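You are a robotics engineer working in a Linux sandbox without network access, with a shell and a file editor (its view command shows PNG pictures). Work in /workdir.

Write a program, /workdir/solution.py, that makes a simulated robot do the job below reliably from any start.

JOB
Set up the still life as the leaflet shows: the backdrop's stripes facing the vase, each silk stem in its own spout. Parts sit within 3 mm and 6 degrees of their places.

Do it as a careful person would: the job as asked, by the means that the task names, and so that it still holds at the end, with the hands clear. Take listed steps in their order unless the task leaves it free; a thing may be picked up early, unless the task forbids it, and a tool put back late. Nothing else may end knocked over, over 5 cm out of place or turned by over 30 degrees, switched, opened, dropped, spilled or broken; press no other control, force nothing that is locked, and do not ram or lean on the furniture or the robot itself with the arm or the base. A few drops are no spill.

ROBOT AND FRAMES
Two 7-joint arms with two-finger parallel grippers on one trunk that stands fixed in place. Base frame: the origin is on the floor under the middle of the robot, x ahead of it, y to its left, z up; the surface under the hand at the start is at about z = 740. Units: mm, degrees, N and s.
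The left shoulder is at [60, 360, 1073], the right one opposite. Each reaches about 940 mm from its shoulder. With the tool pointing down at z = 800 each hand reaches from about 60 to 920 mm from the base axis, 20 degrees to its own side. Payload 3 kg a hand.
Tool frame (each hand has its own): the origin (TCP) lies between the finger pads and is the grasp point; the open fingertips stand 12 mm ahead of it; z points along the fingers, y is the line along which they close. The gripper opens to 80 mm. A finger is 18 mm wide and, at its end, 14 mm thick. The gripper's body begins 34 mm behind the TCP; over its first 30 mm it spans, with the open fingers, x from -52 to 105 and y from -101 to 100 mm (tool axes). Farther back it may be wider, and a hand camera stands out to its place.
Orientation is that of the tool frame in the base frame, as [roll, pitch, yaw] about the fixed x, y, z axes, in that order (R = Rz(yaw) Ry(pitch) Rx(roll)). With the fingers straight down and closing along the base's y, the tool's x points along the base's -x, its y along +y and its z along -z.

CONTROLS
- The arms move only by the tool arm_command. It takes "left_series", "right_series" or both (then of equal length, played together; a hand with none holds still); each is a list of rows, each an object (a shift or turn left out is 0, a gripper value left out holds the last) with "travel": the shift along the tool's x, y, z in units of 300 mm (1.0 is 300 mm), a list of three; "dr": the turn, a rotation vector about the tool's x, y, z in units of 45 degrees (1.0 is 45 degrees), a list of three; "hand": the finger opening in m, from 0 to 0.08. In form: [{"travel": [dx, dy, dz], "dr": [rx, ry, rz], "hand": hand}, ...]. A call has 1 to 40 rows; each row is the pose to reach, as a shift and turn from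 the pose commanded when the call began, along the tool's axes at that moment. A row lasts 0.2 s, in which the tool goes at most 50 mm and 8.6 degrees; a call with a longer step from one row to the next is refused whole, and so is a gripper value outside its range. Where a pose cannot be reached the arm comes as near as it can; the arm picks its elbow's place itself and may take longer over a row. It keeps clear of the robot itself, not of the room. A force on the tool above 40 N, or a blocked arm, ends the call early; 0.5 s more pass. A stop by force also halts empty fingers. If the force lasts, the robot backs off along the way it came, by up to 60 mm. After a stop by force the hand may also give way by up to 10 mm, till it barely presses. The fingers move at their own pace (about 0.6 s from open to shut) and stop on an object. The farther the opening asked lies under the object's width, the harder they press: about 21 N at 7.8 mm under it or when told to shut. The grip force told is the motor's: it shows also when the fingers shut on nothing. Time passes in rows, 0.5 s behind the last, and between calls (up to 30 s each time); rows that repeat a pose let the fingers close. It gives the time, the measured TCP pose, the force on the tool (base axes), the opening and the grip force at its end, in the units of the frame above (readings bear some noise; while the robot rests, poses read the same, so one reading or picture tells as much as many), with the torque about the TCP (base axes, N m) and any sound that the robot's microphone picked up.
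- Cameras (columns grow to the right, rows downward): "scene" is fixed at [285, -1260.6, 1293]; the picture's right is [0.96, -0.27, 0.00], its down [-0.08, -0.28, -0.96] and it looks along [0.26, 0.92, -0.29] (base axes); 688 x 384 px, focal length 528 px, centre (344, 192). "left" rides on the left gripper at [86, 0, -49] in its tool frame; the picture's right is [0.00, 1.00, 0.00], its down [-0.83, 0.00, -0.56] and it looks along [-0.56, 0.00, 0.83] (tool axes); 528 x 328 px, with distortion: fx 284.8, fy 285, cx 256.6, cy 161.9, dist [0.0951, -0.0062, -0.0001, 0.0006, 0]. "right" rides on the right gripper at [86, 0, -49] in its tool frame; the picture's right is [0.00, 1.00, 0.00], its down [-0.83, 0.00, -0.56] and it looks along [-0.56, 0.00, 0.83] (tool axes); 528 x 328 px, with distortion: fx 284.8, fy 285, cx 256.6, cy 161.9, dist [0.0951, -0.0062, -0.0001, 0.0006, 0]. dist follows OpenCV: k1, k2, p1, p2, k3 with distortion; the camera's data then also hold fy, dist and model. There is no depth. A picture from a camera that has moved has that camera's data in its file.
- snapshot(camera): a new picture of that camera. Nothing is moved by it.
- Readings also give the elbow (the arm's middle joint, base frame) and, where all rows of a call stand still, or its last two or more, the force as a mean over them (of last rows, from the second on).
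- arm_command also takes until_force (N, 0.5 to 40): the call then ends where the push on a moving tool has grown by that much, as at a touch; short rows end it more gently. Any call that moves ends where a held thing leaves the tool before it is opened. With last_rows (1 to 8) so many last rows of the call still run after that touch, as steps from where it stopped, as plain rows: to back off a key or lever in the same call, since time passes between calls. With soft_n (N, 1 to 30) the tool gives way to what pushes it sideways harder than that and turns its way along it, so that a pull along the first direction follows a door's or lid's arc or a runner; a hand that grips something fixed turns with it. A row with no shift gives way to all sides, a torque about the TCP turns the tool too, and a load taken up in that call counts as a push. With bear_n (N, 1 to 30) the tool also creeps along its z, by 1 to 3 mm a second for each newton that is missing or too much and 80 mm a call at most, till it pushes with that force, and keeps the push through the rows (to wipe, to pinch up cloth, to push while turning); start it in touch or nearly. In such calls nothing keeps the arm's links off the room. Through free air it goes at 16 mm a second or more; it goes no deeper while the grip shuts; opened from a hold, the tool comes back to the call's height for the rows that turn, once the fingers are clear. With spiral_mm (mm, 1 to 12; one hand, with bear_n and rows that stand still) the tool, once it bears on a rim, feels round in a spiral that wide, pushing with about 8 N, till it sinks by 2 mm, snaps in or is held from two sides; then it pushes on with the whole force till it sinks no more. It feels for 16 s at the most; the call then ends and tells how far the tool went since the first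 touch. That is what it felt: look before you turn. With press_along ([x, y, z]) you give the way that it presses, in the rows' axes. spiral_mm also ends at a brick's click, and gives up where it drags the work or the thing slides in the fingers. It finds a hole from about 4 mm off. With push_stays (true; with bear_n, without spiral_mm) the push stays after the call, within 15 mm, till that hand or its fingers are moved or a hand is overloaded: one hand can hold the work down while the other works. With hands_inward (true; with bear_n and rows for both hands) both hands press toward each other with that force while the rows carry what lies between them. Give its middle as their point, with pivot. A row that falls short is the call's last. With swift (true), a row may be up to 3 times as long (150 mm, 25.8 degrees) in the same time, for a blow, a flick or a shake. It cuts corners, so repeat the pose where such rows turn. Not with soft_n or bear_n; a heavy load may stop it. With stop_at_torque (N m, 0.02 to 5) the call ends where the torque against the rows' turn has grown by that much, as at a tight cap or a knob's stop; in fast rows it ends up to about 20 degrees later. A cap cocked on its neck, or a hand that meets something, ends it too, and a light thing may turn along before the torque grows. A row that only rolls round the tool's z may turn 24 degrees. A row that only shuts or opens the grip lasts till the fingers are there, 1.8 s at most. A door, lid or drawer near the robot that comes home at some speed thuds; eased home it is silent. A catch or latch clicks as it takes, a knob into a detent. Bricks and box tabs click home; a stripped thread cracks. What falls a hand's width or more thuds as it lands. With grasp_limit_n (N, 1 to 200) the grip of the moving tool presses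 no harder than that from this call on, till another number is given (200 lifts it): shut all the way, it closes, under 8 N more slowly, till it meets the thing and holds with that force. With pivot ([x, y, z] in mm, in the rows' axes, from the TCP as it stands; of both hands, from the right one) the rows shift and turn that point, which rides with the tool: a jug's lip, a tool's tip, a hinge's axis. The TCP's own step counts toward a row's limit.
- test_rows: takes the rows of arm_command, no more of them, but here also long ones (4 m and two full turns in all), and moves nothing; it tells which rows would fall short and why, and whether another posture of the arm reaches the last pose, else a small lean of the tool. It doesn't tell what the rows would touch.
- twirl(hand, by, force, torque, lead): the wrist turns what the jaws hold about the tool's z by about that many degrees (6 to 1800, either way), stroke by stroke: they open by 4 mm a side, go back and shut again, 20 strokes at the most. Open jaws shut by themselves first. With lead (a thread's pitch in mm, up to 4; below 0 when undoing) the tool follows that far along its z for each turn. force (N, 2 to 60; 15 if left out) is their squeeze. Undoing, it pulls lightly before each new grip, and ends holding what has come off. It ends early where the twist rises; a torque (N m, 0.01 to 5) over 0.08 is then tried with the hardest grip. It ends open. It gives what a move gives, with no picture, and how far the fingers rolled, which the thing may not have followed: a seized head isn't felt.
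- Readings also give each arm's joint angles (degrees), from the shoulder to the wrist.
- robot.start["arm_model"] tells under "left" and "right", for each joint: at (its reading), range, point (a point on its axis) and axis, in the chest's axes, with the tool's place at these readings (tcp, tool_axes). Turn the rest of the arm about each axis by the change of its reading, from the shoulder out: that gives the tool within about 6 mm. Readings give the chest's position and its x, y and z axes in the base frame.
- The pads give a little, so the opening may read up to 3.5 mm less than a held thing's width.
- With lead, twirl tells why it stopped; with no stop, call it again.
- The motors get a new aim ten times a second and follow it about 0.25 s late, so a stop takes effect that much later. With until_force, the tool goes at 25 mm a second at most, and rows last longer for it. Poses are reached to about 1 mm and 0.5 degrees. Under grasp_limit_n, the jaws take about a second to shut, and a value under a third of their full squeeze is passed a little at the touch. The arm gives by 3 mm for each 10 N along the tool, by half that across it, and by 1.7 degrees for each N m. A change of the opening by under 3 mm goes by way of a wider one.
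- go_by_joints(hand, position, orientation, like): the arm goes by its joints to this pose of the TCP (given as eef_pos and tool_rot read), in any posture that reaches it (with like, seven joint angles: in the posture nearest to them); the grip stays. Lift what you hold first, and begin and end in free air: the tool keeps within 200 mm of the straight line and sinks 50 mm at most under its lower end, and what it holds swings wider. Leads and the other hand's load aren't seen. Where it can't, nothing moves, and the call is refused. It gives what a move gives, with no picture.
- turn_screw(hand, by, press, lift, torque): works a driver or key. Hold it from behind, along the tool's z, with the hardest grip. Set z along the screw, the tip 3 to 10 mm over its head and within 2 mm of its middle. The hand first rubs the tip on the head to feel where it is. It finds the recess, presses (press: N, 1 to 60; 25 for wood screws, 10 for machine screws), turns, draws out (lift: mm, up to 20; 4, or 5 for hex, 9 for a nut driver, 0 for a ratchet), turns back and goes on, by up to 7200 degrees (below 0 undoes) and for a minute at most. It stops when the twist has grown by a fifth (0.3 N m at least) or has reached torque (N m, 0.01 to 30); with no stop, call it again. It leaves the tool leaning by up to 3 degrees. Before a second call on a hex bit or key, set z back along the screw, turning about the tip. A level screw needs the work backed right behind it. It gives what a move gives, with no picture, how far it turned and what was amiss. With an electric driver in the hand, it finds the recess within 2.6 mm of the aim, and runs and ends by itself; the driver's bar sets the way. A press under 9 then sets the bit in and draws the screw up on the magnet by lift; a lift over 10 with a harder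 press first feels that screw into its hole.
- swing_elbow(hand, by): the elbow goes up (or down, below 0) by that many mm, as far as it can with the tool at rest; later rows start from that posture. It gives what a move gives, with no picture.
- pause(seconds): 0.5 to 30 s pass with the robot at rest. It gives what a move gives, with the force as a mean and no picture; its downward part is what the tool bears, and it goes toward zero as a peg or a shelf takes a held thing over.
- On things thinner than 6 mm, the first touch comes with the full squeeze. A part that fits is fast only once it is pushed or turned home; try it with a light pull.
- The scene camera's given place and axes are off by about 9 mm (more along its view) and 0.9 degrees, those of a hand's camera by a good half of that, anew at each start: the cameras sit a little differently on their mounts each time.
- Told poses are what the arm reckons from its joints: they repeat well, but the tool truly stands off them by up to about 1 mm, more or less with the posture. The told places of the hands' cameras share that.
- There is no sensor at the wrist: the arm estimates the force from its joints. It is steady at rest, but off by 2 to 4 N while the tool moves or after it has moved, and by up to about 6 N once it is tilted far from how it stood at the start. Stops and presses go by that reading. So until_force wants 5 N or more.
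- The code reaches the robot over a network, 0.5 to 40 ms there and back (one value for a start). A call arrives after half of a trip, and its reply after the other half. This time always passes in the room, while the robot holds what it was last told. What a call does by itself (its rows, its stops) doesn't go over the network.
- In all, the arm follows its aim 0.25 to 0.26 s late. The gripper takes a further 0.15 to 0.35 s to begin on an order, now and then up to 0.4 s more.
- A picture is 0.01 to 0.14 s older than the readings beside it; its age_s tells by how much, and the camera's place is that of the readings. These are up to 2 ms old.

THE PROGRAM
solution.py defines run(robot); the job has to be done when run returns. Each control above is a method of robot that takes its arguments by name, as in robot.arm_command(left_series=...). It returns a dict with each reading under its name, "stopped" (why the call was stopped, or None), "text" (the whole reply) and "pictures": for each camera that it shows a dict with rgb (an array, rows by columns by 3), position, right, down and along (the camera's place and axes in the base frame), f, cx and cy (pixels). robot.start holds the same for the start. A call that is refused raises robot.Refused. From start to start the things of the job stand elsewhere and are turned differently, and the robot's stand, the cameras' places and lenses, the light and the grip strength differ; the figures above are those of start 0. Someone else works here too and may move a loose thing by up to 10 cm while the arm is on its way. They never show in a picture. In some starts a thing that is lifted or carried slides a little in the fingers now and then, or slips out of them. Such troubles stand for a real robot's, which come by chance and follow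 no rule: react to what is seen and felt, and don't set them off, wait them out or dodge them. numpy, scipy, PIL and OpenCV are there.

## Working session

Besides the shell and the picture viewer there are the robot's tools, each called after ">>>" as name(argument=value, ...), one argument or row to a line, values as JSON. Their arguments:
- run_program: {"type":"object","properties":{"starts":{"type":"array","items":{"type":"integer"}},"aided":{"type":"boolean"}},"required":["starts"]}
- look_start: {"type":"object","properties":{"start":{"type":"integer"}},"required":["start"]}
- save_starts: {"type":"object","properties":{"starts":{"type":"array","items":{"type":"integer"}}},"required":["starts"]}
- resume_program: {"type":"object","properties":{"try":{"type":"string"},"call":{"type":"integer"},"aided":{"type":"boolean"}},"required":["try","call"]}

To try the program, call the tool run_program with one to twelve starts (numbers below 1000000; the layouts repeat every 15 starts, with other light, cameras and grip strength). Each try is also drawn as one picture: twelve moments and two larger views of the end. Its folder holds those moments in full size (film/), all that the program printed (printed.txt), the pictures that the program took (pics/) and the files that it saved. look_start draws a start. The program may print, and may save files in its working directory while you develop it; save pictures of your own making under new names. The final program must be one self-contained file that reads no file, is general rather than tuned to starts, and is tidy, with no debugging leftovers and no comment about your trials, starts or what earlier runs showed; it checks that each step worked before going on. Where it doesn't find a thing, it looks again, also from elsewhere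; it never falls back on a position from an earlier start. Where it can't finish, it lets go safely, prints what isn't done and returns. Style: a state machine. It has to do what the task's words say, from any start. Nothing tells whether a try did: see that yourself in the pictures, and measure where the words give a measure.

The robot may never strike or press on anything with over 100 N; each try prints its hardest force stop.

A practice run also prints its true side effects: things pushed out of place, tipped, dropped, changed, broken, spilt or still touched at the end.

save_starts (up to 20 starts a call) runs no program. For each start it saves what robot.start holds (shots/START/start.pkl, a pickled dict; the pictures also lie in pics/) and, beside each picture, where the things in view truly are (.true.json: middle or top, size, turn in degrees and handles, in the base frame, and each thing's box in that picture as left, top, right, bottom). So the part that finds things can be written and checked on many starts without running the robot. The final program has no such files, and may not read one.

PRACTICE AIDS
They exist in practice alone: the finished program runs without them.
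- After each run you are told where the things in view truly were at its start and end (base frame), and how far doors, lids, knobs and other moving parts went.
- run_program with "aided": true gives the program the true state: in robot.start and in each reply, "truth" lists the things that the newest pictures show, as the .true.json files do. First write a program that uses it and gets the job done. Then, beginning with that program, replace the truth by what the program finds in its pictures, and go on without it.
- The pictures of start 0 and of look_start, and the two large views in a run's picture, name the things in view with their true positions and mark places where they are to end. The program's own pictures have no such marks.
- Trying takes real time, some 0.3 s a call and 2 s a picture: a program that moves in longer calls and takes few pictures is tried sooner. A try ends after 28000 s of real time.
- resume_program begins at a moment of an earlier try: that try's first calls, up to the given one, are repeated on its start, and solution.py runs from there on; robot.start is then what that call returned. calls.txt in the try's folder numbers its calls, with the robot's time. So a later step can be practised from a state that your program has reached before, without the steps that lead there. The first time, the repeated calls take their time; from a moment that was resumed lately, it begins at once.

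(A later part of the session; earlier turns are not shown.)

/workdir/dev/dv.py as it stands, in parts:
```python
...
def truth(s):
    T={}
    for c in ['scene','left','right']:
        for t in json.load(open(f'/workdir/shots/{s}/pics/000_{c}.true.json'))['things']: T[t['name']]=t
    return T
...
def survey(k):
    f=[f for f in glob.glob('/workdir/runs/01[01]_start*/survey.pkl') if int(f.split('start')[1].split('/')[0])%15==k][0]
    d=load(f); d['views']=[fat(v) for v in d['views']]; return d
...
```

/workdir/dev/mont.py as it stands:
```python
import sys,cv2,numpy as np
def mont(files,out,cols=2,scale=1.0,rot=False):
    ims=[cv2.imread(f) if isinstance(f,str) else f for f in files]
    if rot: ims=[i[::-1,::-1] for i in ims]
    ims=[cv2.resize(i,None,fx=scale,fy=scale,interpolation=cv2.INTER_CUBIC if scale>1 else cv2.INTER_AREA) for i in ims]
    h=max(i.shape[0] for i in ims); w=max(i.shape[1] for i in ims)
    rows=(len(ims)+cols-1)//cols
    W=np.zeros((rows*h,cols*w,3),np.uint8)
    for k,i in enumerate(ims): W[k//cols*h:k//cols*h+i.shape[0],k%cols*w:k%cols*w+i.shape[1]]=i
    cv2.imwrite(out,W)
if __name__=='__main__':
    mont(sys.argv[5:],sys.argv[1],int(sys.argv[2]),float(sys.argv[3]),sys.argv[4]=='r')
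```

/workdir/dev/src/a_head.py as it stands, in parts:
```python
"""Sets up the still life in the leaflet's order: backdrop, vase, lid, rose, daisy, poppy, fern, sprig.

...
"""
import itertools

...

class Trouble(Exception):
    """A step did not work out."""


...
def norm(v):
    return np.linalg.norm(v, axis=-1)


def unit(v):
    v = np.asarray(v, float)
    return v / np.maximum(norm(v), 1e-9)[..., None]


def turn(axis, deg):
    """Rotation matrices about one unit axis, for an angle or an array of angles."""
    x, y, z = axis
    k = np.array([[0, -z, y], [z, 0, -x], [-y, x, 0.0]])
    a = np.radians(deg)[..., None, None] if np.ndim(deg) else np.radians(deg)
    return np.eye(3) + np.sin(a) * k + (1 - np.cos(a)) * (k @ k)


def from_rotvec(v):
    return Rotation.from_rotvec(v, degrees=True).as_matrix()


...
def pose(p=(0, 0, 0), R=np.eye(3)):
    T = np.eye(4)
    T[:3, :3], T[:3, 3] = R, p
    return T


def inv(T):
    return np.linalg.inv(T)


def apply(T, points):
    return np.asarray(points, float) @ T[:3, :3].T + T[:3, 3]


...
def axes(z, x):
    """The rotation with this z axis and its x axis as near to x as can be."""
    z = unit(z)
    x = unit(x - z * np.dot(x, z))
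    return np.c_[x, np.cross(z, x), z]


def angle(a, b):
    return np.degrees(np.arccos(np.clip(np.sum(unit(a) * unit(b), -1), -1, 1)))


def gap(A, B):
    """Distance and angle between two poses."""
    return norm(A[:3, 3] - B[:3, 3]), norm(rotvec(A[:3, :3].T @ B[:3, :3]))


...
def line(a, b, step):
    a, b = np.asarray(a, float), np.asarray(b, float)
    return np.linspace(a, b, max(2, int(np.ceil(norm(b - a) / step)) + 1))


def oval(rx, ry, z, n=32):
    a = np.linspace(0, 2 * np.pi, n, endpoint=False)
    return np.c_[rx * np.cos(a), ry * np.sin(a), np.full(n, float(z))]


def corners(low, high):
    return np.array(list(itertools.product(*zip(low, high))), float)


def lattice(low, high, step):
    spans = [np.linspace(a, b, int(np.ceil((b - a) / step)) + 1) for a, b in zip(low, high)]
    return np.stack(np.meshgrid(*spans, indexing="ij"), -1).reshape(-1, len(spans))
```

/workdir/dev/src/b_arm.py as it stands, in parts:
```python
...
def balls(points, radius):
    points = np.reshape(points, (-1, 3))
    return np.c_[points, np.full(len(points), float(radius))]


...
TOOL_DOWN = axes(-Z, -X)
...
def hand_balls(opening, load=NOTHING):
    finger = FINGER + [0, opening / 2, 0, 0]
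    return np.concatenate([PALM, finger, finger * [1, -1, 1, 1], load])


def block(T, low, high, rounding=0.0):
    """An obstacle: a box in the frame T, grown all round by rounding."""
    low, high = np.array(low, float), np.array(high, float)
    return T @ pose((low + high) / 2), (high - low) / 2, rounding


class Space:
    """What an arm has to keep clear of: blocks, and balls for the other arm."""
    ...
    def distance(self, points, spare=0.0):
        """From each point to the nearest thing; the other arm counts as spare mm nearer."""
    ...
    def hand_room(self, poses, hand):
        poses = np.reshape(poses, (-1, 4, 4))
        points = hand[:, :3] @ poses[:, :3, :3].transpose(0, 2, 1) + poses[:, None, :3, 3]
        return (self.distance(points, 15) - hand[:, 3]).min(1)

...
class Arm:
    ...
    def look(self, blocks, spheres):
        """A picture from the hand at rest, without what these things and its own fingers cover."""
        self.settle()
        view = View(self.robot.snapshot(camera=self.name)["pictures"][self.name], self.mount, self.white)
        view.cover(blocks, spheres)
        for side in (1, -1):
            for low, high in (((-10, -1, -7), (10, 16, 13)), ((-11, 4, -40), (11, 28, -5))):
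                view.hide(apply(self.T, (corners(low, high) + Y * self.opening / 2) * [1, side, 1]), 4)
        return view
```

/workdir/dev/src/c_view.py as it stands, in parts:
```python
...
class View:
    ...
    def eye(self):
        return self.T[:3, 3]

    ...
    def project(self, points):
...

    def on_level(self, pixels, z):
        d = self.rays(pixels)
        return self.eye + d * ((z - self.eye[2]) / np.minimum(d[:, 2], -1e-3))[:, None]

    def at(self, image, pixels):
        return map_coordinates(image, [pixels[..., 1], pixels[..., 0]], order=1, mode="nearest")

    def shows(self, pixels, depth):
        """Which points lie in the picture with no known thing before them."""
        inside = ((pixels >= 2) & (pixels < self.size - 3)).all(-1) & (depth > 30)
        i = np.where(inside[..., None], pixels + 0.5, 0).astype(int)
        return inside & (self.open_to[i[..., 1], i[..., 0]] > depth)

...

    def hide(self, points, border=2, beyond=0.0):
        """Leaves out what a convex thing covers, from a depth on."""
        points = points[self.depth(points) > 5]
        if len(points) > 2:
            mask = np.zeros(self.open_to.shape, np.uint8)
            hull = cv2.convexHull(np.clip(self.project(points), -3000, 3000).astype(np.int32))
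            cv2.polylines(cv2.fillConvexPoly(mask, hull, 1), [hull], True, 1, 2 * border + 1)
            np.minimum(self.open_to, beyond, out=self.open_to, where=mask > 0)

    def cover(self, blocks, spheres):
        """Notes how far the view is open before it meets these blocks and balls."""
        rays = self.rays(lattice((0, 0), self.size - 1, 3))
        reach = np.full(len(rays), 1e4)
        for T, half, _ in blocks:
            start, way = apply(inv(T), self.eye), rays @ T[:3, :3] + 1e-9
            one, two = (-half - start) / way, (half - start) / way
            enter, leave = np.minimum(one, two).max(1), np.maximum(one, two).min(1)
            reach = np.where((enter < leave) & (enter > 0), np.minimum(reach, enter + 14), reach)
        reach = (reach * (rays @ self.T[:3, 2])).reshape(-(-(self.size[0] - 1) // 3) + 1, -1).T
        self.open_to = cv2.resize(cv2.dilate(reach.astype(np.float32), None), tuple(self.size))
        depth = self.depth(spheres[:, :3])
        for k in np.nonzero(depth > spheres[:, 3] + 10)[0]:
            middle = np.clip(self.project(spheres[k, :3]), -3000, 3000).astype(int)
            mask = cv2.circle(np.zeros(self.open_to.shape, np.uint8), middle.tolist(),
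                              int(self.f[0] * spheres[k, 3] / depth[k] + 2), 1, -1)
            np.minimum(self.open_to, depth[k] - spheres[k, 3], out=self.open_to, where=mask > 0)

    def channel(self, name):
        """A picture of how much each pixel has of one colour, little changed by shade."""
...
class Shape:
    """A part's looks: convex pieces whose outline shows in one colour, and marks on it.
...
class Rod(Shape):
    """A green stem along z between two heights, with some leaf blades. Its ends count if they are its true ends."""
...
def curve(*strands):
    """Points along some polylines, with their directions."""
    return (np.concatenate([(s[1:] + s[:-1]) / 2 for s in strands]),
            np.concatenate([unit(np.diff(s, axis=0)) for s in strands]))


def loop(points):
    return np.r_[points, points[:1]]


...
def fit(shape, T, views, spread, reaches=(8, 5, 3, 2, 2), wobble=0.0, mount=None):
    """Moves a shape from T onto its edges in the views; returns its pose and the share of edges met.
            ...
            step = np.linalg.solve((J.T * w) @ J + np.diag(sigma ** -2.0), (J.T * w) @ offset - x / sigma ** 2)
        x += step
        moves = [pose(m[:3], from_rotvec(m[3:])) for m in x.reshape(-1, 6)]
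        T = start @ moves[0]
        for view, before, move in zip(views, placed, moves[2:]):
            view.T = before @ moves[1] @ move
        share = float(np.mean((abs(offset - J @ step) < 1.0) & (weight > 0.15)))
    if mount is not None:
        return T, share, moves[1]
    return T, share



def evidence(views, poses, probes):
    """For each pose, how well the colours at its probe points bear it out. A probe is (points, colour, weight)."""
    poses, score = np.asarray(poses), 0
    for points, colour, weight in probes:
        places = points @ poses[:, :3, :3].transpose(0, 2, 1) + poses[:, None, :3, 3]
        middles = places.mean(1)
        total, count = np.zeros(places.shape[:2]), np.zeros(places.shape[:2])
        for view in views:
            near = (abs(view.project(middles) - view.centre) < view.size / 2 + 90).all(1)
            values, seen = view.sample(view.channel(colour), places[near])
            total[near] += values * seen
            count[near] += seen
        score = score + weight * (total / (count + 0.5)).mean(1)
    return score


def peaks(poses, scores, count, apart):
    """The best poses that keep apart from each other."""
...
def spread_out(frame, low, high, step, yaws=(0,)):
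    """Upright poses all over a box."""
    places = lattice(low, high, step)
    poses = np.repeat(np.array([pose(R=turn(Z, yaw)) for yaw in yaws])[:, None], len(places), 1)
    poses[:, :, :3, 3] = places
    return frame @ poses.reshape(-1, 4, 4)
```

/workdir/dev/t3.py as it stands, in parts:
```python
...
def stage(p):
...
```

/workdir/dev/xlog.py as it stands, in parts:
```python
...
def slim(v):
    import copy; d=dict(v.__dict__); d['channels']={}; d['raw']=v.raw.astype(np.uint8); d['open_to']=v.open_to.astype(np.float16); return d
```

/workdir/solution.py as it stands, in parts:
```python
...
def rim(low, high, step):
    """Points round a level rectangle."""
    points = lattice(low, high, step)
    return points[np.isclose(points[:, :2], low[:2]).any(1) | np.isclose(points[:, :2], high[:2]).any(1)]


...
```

View /tmp/a.png

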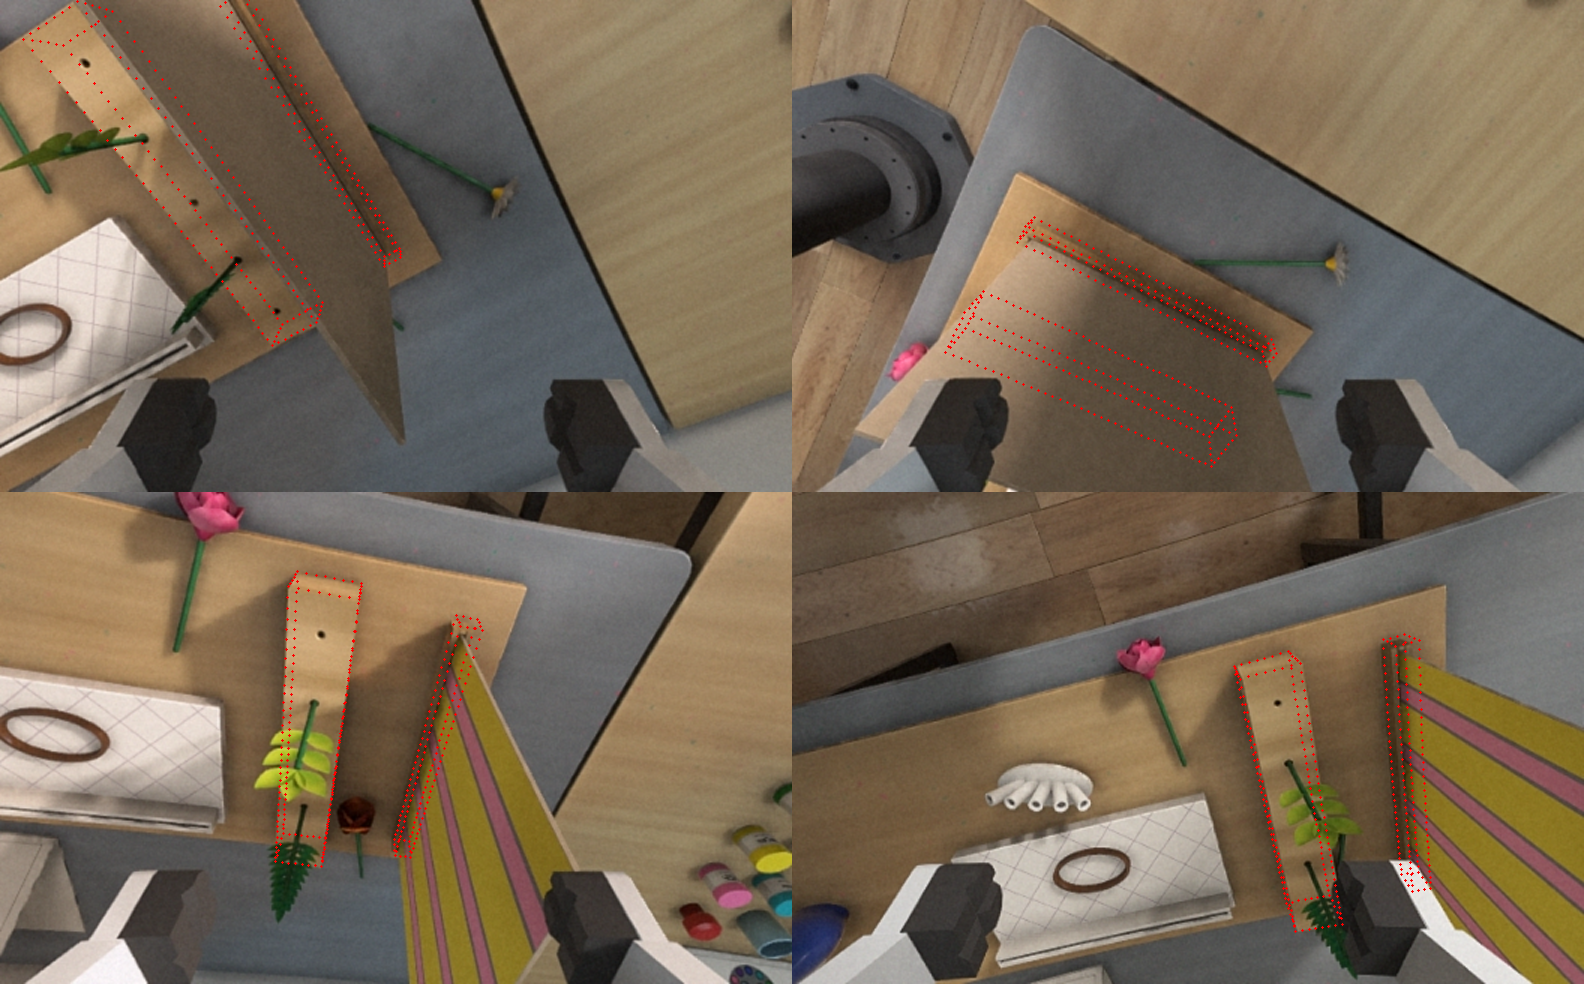

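```bash
cd /workdir/dev; cat > src/d_parts.py <<'EOF'


# ---------------------------------------------------------------- the parts

# The stage's frame: the middle of its top, x toward the slot, y to the left, z up.
STAGE_HEIGHT = 768.0
BOARD_LEVEL, TABLE_LEVEL, RAIL_TOP = -16.0, -28.0, 22.0
STEM_RADIUS, SPOUT_DEPTH = 2.2, 29.0
RING = pose((-22, 0, 0))
SLOT = pose((58, 0, 0))
HOLDER = pose((-50, 335.5, BOARD_LEVEL), turn(Z, 90) @ turn(Y, 2))
RACK_HOLES = np.array([(x, 225, -12) for x in (70, 10, -50, -110, -170)], float)
BOARD = ((-220, -380, -30), (120, 380, BOARD_LEVEL))
PLINTH = ((-75, -140, -20), (75, 140, 0))
ON_TABLE = [BOARD, PLINTH, ((50, -136, 0), (67, 136, RAIL_TOP)), ((-46, -40, 0), (2, 40, 5)),
            ((-200, 200, -20), (100, 250, 24)), ((-188, 326, -20), (88, 346, 8))]
ROOM = [((-262, -502, -100), (450, 1600, TABLE_LEVEL)), ((-390, 503, -100), (450, 1600, TABLE_LEVEL)),
        ((-120, 700, -30), (450, 1600, 70)), ((200, 750, -30), (450, 1600, 260)), ((445, -2000, -800), (900, 2000, 1500))]
LEAFLET_LEAN = pose(R=turn(Y, 36))
ROBOT_BASE = block(np.eye(4), (-400, -560, 0), (240, 560, 745))
HALF_TURN = pose(R=turn(Z, 180))

# The lid's frame: the middle of its plug's underside, y along the row. A spout's: its mouth, z outward.
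SPOUTS = {name: pose((0, side * y, z), turn(X, -side * lean)) for name, side, y, z, lean in (
    ("rose", 1, 0, 46.1, 0), ("daisy", 1, 23.5, 44.8, 18), ("poppy", -1, 23.5, 44.8, 18),
    ("sprig", -1, 44.2, 40.8, 36), ("fern", 1, 44.2, 40.8, 36))}


def stage_shape():
    lines = []
    for side, k in itertools.product((1, -1), range(-5, 6)):
        t = np.arange(-20, 20) * 0.17 + 0.08
        p = np.c_[45.8 + 45.5 * t, 9.9 + 44.95 * (k + side * t), 0 * t]
        plain = (abs(p[:, 0] + 14) < 56) & (abs(p[:, 1]) < 135) & (norm((p - RING[:3, 3]) / [36, 54, 1]) > 1)
        lines += [p[i:i + 2] for i in np.nonzero(plain[1:] & plain[:-1])[0]]
    return Shape([corners((-75, -140, BOARD_LEVEL), (75, 140, 0)), corners((50, -135.5, 0), (66.3, 135.5, RAIL_TOP))],
                 "white", [(curve(*lines), "dark", 1, Z),
                           (curve(line((58, -125, 21), (58, 125, 21), 6)), "dark", 4, Z),
                           (curve(loop(apply(RING, oval(24.5, 40.6, 2.6, 48)))), "dark", 6, Z)], step=6)


STAGE = stage_shape()
LEAFLET = Shape([apply(LEAFLET_LEAN, corners((0, -210, 0), (0.5, 210, 328)))], "white", step=8)


class Part:
    """A loose part, all in its own frame.

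    shape, probes: its looks. boxes: its bulk, as (low, high, rounding). twins: turns that leave it alike.
    holds: (tool pose, cost) for taking it to its seat; spare_holds serve only to put it aside.
    base, seat: what it belongs on, and where. entry: the poses that lead into the seat. rest: how it is laid down.
    """

    twins, spare_holds, rest, peek = [np.eye(4), HALF_TURN], [], pose(1.5 * Z), np.zeros(3)
    opening, squeeze, width, release = 20, 0, (0, 0), 20

    def __init__(self, height):
        self.middle = height / 2 * Z
        self.balls = np.concatenate([balls(lattice(low, high, max(1.2 * r, 4 if low[:2] == high[:2] else 18)), r)
                                     for low, high, r in self.boxes])
        self.seated_shape = self.shape

    def blocks(self, T):
        return [block(T, *box) for box in self.boxes]

    def balls_at(self, T):
        return np.c_[apply(T, self.balls[:, :3]), self.balls[:, 3]]

    def misfit(self, T, seat):
        """How far and by how many degrees it is off a seat."""
        return min((gap(T @ twin, seat) for twin in self.twins), key=lambda off: off[1])


class Backdrop(Part):
    """Its frame: the middle of its lower edge, with the stripes facing -x. It enters the slot corner first."""

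    base, seat, twins, rest, peek = "stage", SLOT, [np.eye(4)], None, -45 * X
    width, boxes = (1.2, 4.5), [((0, -128, 2), (0, 128, 248), 2)]
    holds = [(pose(228 * Z, axes(-Z, side * Y)), 0) for side in (1, -1)]
    entry = [pose((0, 130 - inward, height), turn(X, -tilt)) @ pose(-130 * Y)
             for inward, height, tilt in ((3, 29, 2), (3, 15, 2), (-0.7, 15, 2), (-0.7, 15, 0), (0, 10, 0), (0, 0.3, 0))]

    def __init__(self):
        face = [(-1.5, 130, 24), (-1.5, -130, 24), (-1.5, -130, 250), (-1.5, 130, 250), (-1.5, 130, 24)]
        edges = [line(a, b, 8) for a, b in zip(face[1:], face[2:])] + [line((-1.5, 130, 0), (-1.5, -130, 0), 8)]
        for y in (-92.7, -30.9, 30.9, 92.7):
            edges += [line((-1.5, y + 10.7, 4), (-1.5, y + 10.7, 246), 12), line((-1.5, y - 10.7, 246), (-1.5, y - 10.7, 4), 12)]
        self.shape = Shape([], "", [(curve(*edges), "yellow", 0, -X)])
        self.probes = [(lattice((-2, -124, 50), (-2, 124, 236), 62), "daisy", 1.6),
                       (lattice((-2, -93, 50), (-2, 93, 236), 62), "daisy", -1)]
        super().__init__(250)


class Vase(Part):
    """Its frame: the middle of its foot, y along its length. The fingers hold it from inside."""

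    base, seat, entry = "stage", RING, [pose(11 * Z), pose(0.3 * Z)]
    opening, squeeze, width = 10, 80, (34, 56)
    holds = [(pose(84 * Z, TOOL_DOWN), 0)]
    boxes = [((0, -18, 18), (0, 18, 24), 18), ((0, -28, 40), (0, 28, 60), 27.5), ((-12, -35, 78), (12, 35, 78), 10)]

    def __init__(self):
        rings = [oval(b, a, z) for z, a, b in ((0, 36, 18.5), (4, 36, 18.5), (10, 40.2, 20.2), (20, 47.2, 23.5),
                                               (30, 52.5, 26), (42, 55, 27.5), (55, 53.8, 26.8), (68, 50.6, 25),
                                               (78, 45.3, 22.2), (88, 45.1, 22))]
        self.shape = Shape([np.r_[a, b] for a, b in zip(rings, rings[1:])], "blue",
                           [(curve(loop(oval(17.9, 41.1, 88, 64))), "dark", 0, Z)], step=3)
        self.probes = [(np.r_[oval(18, 44, 40, 10), oval(14, 36, 78, 8)], "glaze", 2), (oval(42, 70, 45, 16), "glaze", -1)]
        super().__init__(88)


class Lid(Part):
    """It is held by an outer spout, with the hand's body turned away from the backdrop."""

    base, seat, entry = "vase", pose(80.5 * Z), [pose(13 * Z), pose(0.3 * Z)]
    width, release = (9, 17), 22
    boxes = [((-14, -37, 7), (14, 37, 7), 7), ((0, -26, 20), (0, 26, 30), 6.5), ((0, -42, 36), (0, 42, 39), 7)]
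    spare_holds = [(pose(42 * Z, axes(-Z, Y) @ turn(Y, lean)), 10 + abs(lean) / 3) for lean in (0, 20, -20, 40, -40)]

    def __init__(self):
        tubes = [apply(S, np.r_[oval(6.6, 6.6, 0, 16), oval(6.6, 6.6, -35, 16)]) for S in SPOUTS.values()]
        bores = [(curve(loop(apply(S, oval(3, 3, -1.6, 10)))), "dark", 0, S[:3, 2]) for S in SPOUTS.values()]
        self.shape = Shape([np.r_[oval(23.4, 46.5, 7.3), oval(23.4, 46.5, 13.4)]] + tubes, "white", bores, step=2.5)
        inside, outside = np.r_[oval(15, 36, 13, 10), [apply(S, -8 * Z) for S in SPOUTS.values()]], oval(42, 66, 8, 16)
        self.probes = [(inside, "china", 1.6), (outside, "china", -1), (inside, "white", 2), (outside, "white", -2)]
        across, along, out = SPOUTS["fern"][:3, :3].T
        closing = unit(across - along)
        pointing = -np.sin(np.radians(60)) * out - np.cos(np.radians(60)) * np.cross(closing, out)
        R = np.c_[np.cross(closing, pointing), closing, pointing]
        grip, mirror = pose(SPOUTS["fern"][:3, 3] - R @ (-1.5, 0, 1), R), np.diag([1.0, -1, 1, 1])
        self.holds = [(g @ half, 0) for g in (grip, mirror @ grip @ mirror) for half in Part.twins]
        super().__init__(46)


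class Stem(Part):
    """A silk stem. Its frame: its tip, z toward its head. It is held with the hand's camera on the side of its tip."""

    base, entry, rest = "lid", [pose((SPOUT_DEPTH + 5) * Z), pose(0.5 * Z)], pose(4 * Z, turn(Y, 81))
    opening, width, release = 14, (1.8, 6.5), 15

    def __init__(self, name, bare, length, head, probes, blades=()):
        self.bare, self.length, self.is_leaf = bare, length, bool(blades)
        self.seat = SPOUTS[name] @ pose(-SPOUT_DEPTH * Z)
        self.shape = Rod(0, bare, True, not blades, blades)
        self.boxes = [((0, 0, 2), (0, 0, bare), STEM_RADIUS), *head]
        self.probes = [(line(4 * Z, (bare - 4) * Z, 5), "stalk", 1), (line(-6 * Z, -14 * Z, 4), "stalk", -0.3), *probes]
        super().__init__(length)
        self.seated_shape = Rod(SPOUT_DEPTH + 2, bare, False, not blades, blades)
        self.head = Space(self.blocks(np.eye(4))[1:])

    def holds_at(self, heights, rolls, leans, depths, turns=(0,)):
        """Holds that keep clear of the head, with the stem so deep between the fingertips."""
        holds = []
        for height, roll, lean, depth, turned in itertools.product(heights, rolls, leans, depths, turns):
            R = turn(Z, roll) @ axes(X, -Z) @ turn(Y, lean) @ turn(Z, turned)
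            holds.append((pose(height * Z - (12 - depth) * R[:, 2], R), 0.35 * (11 - depth) ** 2))
        room = self.head.hand_room([g for g, _ in holds], hand_balls(self.opening))
        return [(g, cost + 2 * max(0, 6 - r)) for (g, cost), r in zip(holds, room) if r > 1.5]


class Flower(Stem):
    twins = [pose(R=turn(Z, roll)) for roll in range(0, 360, 10)]

    def __init__(self, name, bare, length, head, probes):
        super().__init__(name, bare, length, [((0, 0, bare + 4), (0, 0, bare + 8), 4.5), head], probes)
        self.holds = [(g, cost + 0.3 * (g[2, 3] - 50) + 25 * abs(g[2, 2] + 0.2))
                      for g, cost in self.holds_at((51, 58, 65, 72), (0,), (0, 10, 20), (3, 4.5, 7, 10))]
        self.spare_holds = [(g, cost + 0.1 * abs(g[2, 3] - 0.6 * bare) + 15 * abs(g[2, 2])) for g, cost in
                            self.holds_at(range(bare - 10, 12, -11), (0,), (-25, 0, 25), (3, 5, 9), (0, 180))]

    def misfit(self, T, seat):
        return norm(T[:3, 3] - seat[:3, 3]), angle(T[:3, 2], seat[:3, 2])


class Leaf(Stem):
    """Its blade spreads along y."""

    def __init__(self, name, bare, length, outlines, boxes, inside):
        blades = [np.array([(x, side * y, z) for y, z in outline for x in (-0.4, 0.4)])
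                  for outline in outlines for side in (1, -1)]
        outside = [(13, bare - 20), (13, bare - 10), (12, length + 6), (30, bare + 30)]
        inside, outside = (np.array([(0, side * y, z) for y, z in points for side in (1, -1)]) for points in (inside, outside))
        super().__init__(name, bare, length, [((0, -y, low), (0, y, high), 2.5) for y, low, high in boxes],
                         [(inside, name, 1), (outside, name, -0.7)], blades)
        self.rest = pose(4 * Z, turn(Y, 90))
        self.holds = self.holds_at((54, 60, 65, 69), range(-90, 90, 10), (5, 15, 25, 35, 45), (3.5, 9))


def bloom(name, bare):
    points = np.r_[line((bare + 12) * Z, (bare + 30) * Z, 5), oval(11, 11, bare + 24, 6)]
    return Flower(name, bare, bare + 35, ((-5.5, -5.5, bare + 22), (5.5, 5.5, bare + 22), 14), [(points, name, 1)])


# In the leaflet's order.
PARTS = {
    "backdrop": Backdrop(),
    "vase": Vase(),
    "lid": Lid(),
    "rose": bloom("rose", 100),
    "daisy": Flower("daisy", 130, 148, ((-14, -14, 143), (14, 14, 143), 6.5),
                    [(line(133 * Z, 141 * Z, 2), "daisy", 1), (line(136 * Z, 150 * Z, 4), "stalk", -0.3)]),
    "poppy": bloom("poppy", 120),
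    "sprig": Leaf("sprig", 78, 155,
                  [[(1, z), (10, z), (18, z + 5), (22, z + 14), (22, z + 23), (12, z + 21), (4, z + 13)] for z in (78, 101, 124)]
                  + [[(0, 124), (7.5, 138), (5, 147), (0, 154)]],
                  [(20, 81, 150)], [(12, 88), (12, 111), (12, 134), (3, 143)]),
    "fern": Leaf("fern", 82, 158, [[(0, 83), (10, 83.5), (19.5, 92), (12.5, 118), (6, 146), (0, 157)]],
                 [(20, 86, 108), (12, 108, 132), (5, 132, 155)], [(7, 87), (13, 90), (9, 102), (7, 118), (3, 138)]),
}
STEMS = list(SPOUTS)
EOF
cat > src/e_find.py <<'EOF'


# ---------------------------------------------------------------- finding things in pictures

def rim(low, high, step):
    """Points round a level rectangle."""
    points = lattice(low, high, step)
    return points[np.isclose(points[:, :2], low[:2]).any(1) | np.isclose(points[:, :2], high[:2]).any(1)]


def find_stage(view):
    probes = [(rim((-66, -130, 0), (40, 130, 0), 35), "white", 1),
              (rim((-100, -165, BOARD_LEVEL), (108, 165, BOARD_LEVEL), 40), "white", -0.7),
              (apply(RING, oval(24.5, 40.6, 2.6, 16)), "white", -0.3)]
    poses = spread_out(pose((0, 0, STAGE_HEIGHT)), (480, -300, 0), (900, 300, 0), 8, (-10, 0, 10))
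    for guess in peaks(poses, evidence([view], poses, probes), 4, 30):
        T, share = fit(STAGE, guess, [view], (15, 15, 6, 0.5, 0.5, 6), (12, 8, 5, 3, 2, 2))
        if share > 0.45:
            return pose((*T[:2, 3], STAGE_HEIGHT), axes(Z, T[:3, 0]))
    return None


def find_leaflet(views, stage):
    inside = np.r_[line((0, -200, 5), (0, 200, 5), 25), line((0, 204, 5), (0, 204, 120), 25)]
    probes = [(apply(LEAFLET_LEAN, inside), "white", 1),
              (np.r_[line((-9, -200, 0), (-9, 200, 0), 25), line((-4, 222, 0), (40, 222, 0), 9)], "white", -1)]
    poses = spread_out(stage, (130, -310, TABLE_LEVEL), (260, -200, TABLE_LEVEL), 5, range(-10, 11, 2))
    guess = poses[np.argmax(evidence(views, poses, probes))]
    T, share = fit(LEAFLET, guess, views, (6, 10, 0, 0, 0, 2), (6, 4, 3, 2))
    return T if share > 0.2 else None


def views_of(views, T, part, count=5):
    """The nearest few views that show a part."""
    points = apply(T, part.balls[:, :3])
    shown = [(view.shows(view.project(points), view.depth(points)).mean(), view) for view in views]
    shown = [(norm(view.eye - points.mean(0)) / share, k, view) for k, (share, view) in enumerate(shown) if share > 0.3]
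    return [view for *_, view in sorted(shown)[:count]]


def refit(part, T, views, loose=3.0, shape=None):
    """A part's pose as the views show it, if it is about at T; else None."""
    spread = [loose] * 5 + [0 if isinstance(part, Flower) else 2 * loose]
    T, share = fit(shape or part.shape, T, views, spread, (10, 7, 5, 3, 2, 2), wobble=0.7 * (len(views) > 1))
    LOG("refit", part, share, views, T, shape)
    return T if share > 0.4 else None


def find_backdrop(views, stage):
    """In the holder or the slot, either way round."""
    part = PARTS["backdrop"]
    poses = np.array([stage @ place @ pose(y * Y) @ half for place in (HOLDER, SLOT)
                      for y in range(-100, 101, 4) for half in Part.twins])
    facing = [[view for view in views if unit(view.eye - apply(T, part.middle)) @ T[:3, 0] < -0.25] for T in poses]
    scores = [evidence(near, [T], part.probes)[0] for T, near in zip(poses, facing)]
    best = np.argmax(scores)
    near = views_of(facing[best], poses[best], part)
    return refit(part, poses[best], near, 4) if scores[best] > 0.5 and near else None


def standing(stage, low, high, step, yaws):
    """Upright poses all over a rectangle, each on the table, the board or the stage."""
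    poses = spread_out(np.eye(4), (*low, TABLE_LEVEL), (*high, TABLE_LEVEL), step, yaws)
    for low, high in (BOARD, PLINTH):
        poses[((poses[:, :2, 3] > low[:2]) & (poses[:, :2, 3] < high[:2])).all(1), 2, 3] = high[2]
    return stage @ poses


def find_solid(name, views, stage, room, seat):
    """The vase or the lid: first the likely places, then the best fit among its turns at each."""
    part, best = PARTS[name], (0.42, None)
    poses = standing(stage, (-270, -480), (340, 480), 12, (0, 60, 120))
    poses = np.array([*poses[room.distance(poses[:, :3, 3] + 30 * Z) > 15], *([] if seat is None else [seat])])
    tilts = [(0, 0, 0)] + [(0, 28, 0), (0, -28, 0), (16, 0, 0), (-16, 0, 0)] * (name == "lid")
    turns = [turn(Z, yaw) @ from_rotvec(tilt) for yaw in range(0, 180, 15) for tilt in tilts]
    for place in peaks(poses, evidence(views, poses, part.probes), 5, 60):
        near = views_of(views, place, part)
        poses = np.array([pose(place[:3, 3] + part.middle + by - R @ part.middle, R)
                          for R in turns for by in lattice((-10, -10, -6), (10, 10, 6), 7)])
        scores = evidence(near, poses, part.probes).reshape(len(turns), -1)
        for k in np.argsort(-scores.max(1))[:4] if len(near) > 1 and best[0] < 0.6 else ():
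            guess = poses[k * scores.shape[1] + np.argmax(scores[k])]
            T, share = fit(part.shape, guess, [copy.copy(view) for view in near], (10, 10, 10, 12, 12, 12),
                           (10, 8, 6, 4, 3, 2, 2), wobble=0.7)
            if share > best[0] and evidence(near, [T], part.probes)[0] > 0.6:
                best = share, T
    return best[1]


def strokes(view, known):
    """Straight green strokes that no known stem explains, each as the normal of its plane of sight and its end rays."""
    mask = (view.channel("green") > 0.018) & (view.open_to > 30)
    for name in set(known) & set(STEMS):
        for low, high, rounding in PARTS[name].boxes:
            mask &= ~view.hull(apply(known[name], corners(np.subtract(low, rounding), np.add(high, rounding))), 3)
    count, labels = cv2.connectedComponents(cv2.dilate(mask.astype(np.uint8), None, iterations=2))
    pixels, labels, found = np.argwhere(mask)[:, ::-1], labels[mask], []
    random = np.random.default_rng(0)
    for label in np.nonzero(np.bincount(labels, minlength=count) > 20)[0]:
        rays = view.rays(pixels[labels == label])
        for _ in range(3):
            if len(rays) < 20:
                break
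            normals = unit(np.cross(*rays[random.integers(len(rays), size=(2, 60))]))
            off = abs(rays @ normals.T) * view.f[0]
            near = off[:, np.argmax((off < 2).sum(0) * (norm(normals) > 0.5))] < 5
            for _ in range(2):
                normal, way, _ = np.linalg.eigh(rays[near].T @ rays[near])[1].T
                near = abs(rays @ normal) * view.f[0] < 4
            run = rays[near] @ way
            if len(run) > 12 and np.ptp(run) * view.f[0] > 14:
                found.append((view, normal, rays[near][[np.argmin(run), np.argmax(run)]]))
            rays = rays[abs(rays @ normal) * view.f[0] > 6]
    return found


def over_table(stage, point):
    x, y, z = apply(inv(stage), point)
    return -300 < x < 420 and -520 < y < 620 and -40 < z < 280


def green_lines(views, stage, known):
    """Lines in space along which the views agree on green: poses at their middles, z along them."""
    poses = []
    for (one, n1, rays1), (two, n2, rays2) in itertools.combinations([s for v in views for s in strokes(v, known)], 2):
        if one is two or norm(np.cross(n1, n2)) < 0.12:
            continue
        way = unit(np.cross(n1, n2))
        ends = np.array([a.eye + rays * ((b.eye - a.eye) @ n / (rays @ n + 1e-9))[:, None]
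                         for a, rays, b, n in ((one, rays1, two, n2), (two, rays2, one, n1))])
        run = np.sort(ends @ way, axis=1)
        low, high = run[:, 0].max(), run[:, 1].min()
        middle = ends[0, 0] + way * ((low + high) / 2 - ends[0, 0] @ way)
        if high - low > 20 and np.ptp(run) < 200 and over_table(stage, middle):
            poses.append(pose(middle, axes(way, -Z if abs(way[2]) < 0.95 else X)))
    if not poses:
        return []
    scores = evidence(views, poses, [(line(-25 * Z, 25 * Z, 5), "stalk", 1)])
    lines = []
    for k in np.argsort(-scores)[:200]:
        ends = apply(poses[k], [-20 * Z, 20 * Z])
        if scores[k] > 0.4 and all(norm(apply(inv(T), ends)[:, :2]).max() > 5 for T in lines):
            lines.append(poses[k])
    return lines[:24]


def find_stems(names, views, stage, known, seats):
    """Tries each stem in the rack's holes, in its seat and along the green lines, to see where it fits best."""
    lines, offers, found = green_lines(views, stage, known), [], {}
    for name in names:
        part = PARTS[name]
        rolls = range(0, 180, 30) if part.is_leaf else (0,)
        holes = [stage @ pose(hole) for hole in RACK_HOLES] + [seats[name]] * (seats[name] is not None)
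        groups = [(0.3, [T @ pose(R=from_rotvec(tilt) @ turn(Z, roll)) for roll in rolls
                         for tilt in lattice((-2.5, -2.5, 0), (2.5, 2.5, 0), 2.5)]) for T in holes]
        groups += [(0, [T @ pose(R=turn(X, flip) @ turn(Z, roll)) @ pose(-s * Z) for flip in (0, 180) for roll in rolls
                        for s in np.arange(8, part.length if part.is_leaf else part.bare, 3)]) for T in lines]
        for bonus, poses in groups:
            scores = evidence(views_of(views, poses[len(poses) // 4], part, 8), poses, part.probes)
            offers.append((scores.max() + bonus, name, poses[np.argmax(scores)], part.seated_shape if bonus else None))
    for score, name, T, shape in sorted(offers, key=lambda offer: -offer[0]):
        middle = apply(T, PARTS[name].bare / 2 * Z)
        taken = any(norm(apply(inv(K), middle) * [1, 1, 0]) < 3 and norm(apply(K, 70 * Z) - middle) < 80
                    for other, K in {**known, **found}.items() if other in STEMS)
        near = [copy.copy(view) for view in views_of(views, T, PARTS[name])]
        if score > 1.1 and name not in found and not taken and len(near) > 1:
            T = refit(PARTS[name], T, near, 3, shape)
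            if T is not None:
                found[name] = T
    return found


def green_spots(views, stage, known):
    """Places at which some picture shows a stroke that is still unexplained, the longest first."""
    spots = []
    for view, _, rays in sorted((s for v in views for s in strokes(v, known)), key=lambda s: s[2][0] @ s[2][1]):
        ray = rays.mean(0)
        spot = view.eye + ray * (STAGE_HEIGHT - view.eye[2]) / min(ray[2], -1e-3)
        if over_table(stage, spot) and all(norm(spot - other) > 90 for other in spots):
            spots.append(spot)
    return spots[:3]
EOF
python3 - <<'EOF'
s=open('src/c_view.py').read()
a=s.index('    def hide('); b=s.index('    def cover(')
s=s[:a]+'''    def hull(self, points, border):
        """The pixels that a convex thing covers."""
        points, mask = points[self.depth(points) > 5], np.zeros(self.open_to.shape, np.uint8)
        if len(points) > 2:
            hull = cv2.convexHull(np.clip(self.project(points), -3000, 3000).astype(np.int32))
            cv2.polylines(cv2.fillConvexPoly(mask, hull, 1), [hull], True, 1, 2 * border + 1)
        return mask > 0

'''+s[b:]
a=s.index('    def on_level('); b=s.index('    def at(')
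s=s[:a]+s[b:]
s=s.replace("poses, score = np.asarray(poses), 0","poses, score = np.asarray(poses), np.zeros(len(poses))")
s=s.replace("    return T, share\n\n\n\ndef","    return T, share\n\n\ndef")
open('src/c_view.py','w').write(s)
s=open('src/b_arm.py').read()
s=s.replace("view.hide(apply(self.T, (corners(low, high) + Y * self.opening / 2) * [1, side, 1]), 4)","view.open_to[view.hull(apply(self.T, (corners(low, high) + Y * self.opening / 2) * [1, side, 1]), 4)] = 0")
open('src/b_arm.py','w').write(s)
s=open('src/a_head.py').read()
s=s.replace("import itertools","import copy\nimport itertools")
s=s.replace('class Trouble(','def LOG(*a):\n    pass\n\n\nclass Trouble(')
open('src/a_head.py','w').write(s)
EOF
cat > t8.py <<'EOF'
from dv import *
import sys
NM={'rose':'silk rose','daisy':'silk daisy','poppy':'silk poppy','fern':'silk fern','sprig':'silk leaf sprig','vase':'flat vase','lid':'five spout lid','backdrop':'striped backdrop'}
out={}
for k in map(int,sys.argv[1:]) if sys.argv[1:] else range(15):
    d=survey(k); vs=d['views']; S=d['stage']; tr=truth(k); t0=time.time(); txt=[]
    s0=find_stage(vs[0])
    Lf=find_leaflet(vs,S); txt.append('stage '+('NONE' if s0 is None else f'{gap(s0,S)[0]:.1f}')+' leaflet '+('none' if Lf is None else 'ok'))
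    room=Space([block(S,*f) for f in ON_TABLE]+([] if Lf is None else [block(Lf@LEAFLET_LEAN,(-3,-214,0),(200,214,332))]))
    P={'backdrop':find_backdrop(vs,S)}
    for n in ('vase','lid'): P[n]=find_solid(n,vs,S,room,None)
    F=find_stems(STEMS,vs,S,{},dict.fromkeys(STEMS))
    if len(F)<5: F.update(find_stems([n for n in STEMS if n not in F],vs,S,F,dict.fromkeys(STEMS))); txt.append(str([apply(inv(S),p).round() for p in green_spots(vs,S,F)]))
    P.update(F)
    for n in PARTS: txt.append(f"{n} "+('NONE' if P.get(n) is None else f"{norm(apply(P[n],PARTS[n].middle)-tr[NM[n]]['centre']):.1f}"))
    print(k,*txt,f'{time.time()-t0:.1f}s',sep=' | ',flush=True); out[k]=(S,Lf,P)
if not sys.argv[1:]: pickle.dump(out,open('layouts.pkl','wb'))
EOF
python3 t8.py
```

```text
0 | stage 0.7 leaflet ok | backdrop 0.9 | vase 1.6 | lid 1.7 | rose 1.8 | daisy 2.8 | poppy 4.7 | sprig 3.7 | fern 1.1 | 6.5s
1 | stage 0.6 leaflet ok | backdrop 2.1 | vase 0.3 | lid 0.9 | rose 0.7 | daisy 2.9 | poppy 1.9 | sprig 3.3 | fern 2.2 | 6.6s
2 | stage 0.8 leaflet ok | backdrop 2.3 | vase 3.6 | lid 1.3 | rose 2.2 | daisy 0.9 | poppy 3.3 | sprig 3.3 | fern 1.4 | 7.3s
3 | stage 0.7 leaflet ok | backdrop 1.6 | vase 2.2 | lid 1.3 | rose 9.8 | daisy 2.0 | poppy 9.3 | sprig 2.8 | fern 1.0 | 6.2s
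4 | stage 0.8 leaflet ok | backdrop 5.5 | vase 1.2 | lid 1.8 | rose 3.3 | daisy 6.2 | poppy 4.9 | sprig 2.4 | fern 1.7 | 6.4s
5 | stage 0.4 leaflet ok | backdrop 1.7 | vase 2.2 | lid 0.7 | rose 2.8 | daisy 1.0 | poppy 1.1 | sprig 3.1 | fern 1.2 | 6.8s
6 | stage 0.5 leaflet ok | backdrop 2.1 | vase 2.5 | lid 1.2 | rose 2.0 | daisy 2.3 | poppy 1.9 | sprig 3.2 | fern 1.4 | 7.2s
7 | stage 0.7 leaflet ok | backdrop 3.6 | vase 2.7 | lid 0.2 | rose 1.2 | daisy 1.2 | poppy 7.6 | sprig 3.3 | fern 1.6 | 7.7s
8 | stage 0.6 leaflet ok | backdrop 1.4 | vase 2.1 | lid 1.5 | rose 2.3 | daisy 1.4 | poppy 2.9 | sprig 3.3 | fern 1.5 | 6.8s
9 | stage 1.1 leaflet ok | backdrop 1.8 | vase 1.5 | lid 2.7 | rose 3.6 | daisy 3.4 | poppy 2.3 | sprig 4.2 | fern 1.8 | 6.6s
10 | stage 0.5 leaflet ok | backdrop 2.2 | vase 3.6 | lid 0.8 | rose 1.4 | daisy 1.7 | poppy 2.8 | sprig 3.0 | fern 1.7 | 6.9s
11 | stage 1.1 leaflet ok | backdrop 2.5 | vase 3.5 | lid 1.5 | rose 1.9 | daisy 1.4 | poppy 3.3 | sprig 3.0 | fern 2.2 | 9.9s
12 | stage 0.6 leaflet ok | [array([ 47., 264.,   0.]), array([-54., 363.,   0.])] | backdrop 4.3 | vase 1.5 | lid 0.9 | rose 2.3 | daisy NONE | poppy NONE | sprig 3.4 | fern 2.1 | 6.5s
13 | stage 0.5 leaflet ok | backdrop 0.8 | vase 2.6 | lid 0.6 | rose 1.5 | daisy 0.9 | poppy 1.9 | sprig 3.2 | fern 0.8 | 6.5s
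14 | stage 0.3 leaflet ok | backdrop 0.9 | vase 1.5 | lid 0.8 | rose 2.1 | daisy 1.5 | poppy 2.5 | sprig 3.7 | fern 1.1 | 5.8s
```

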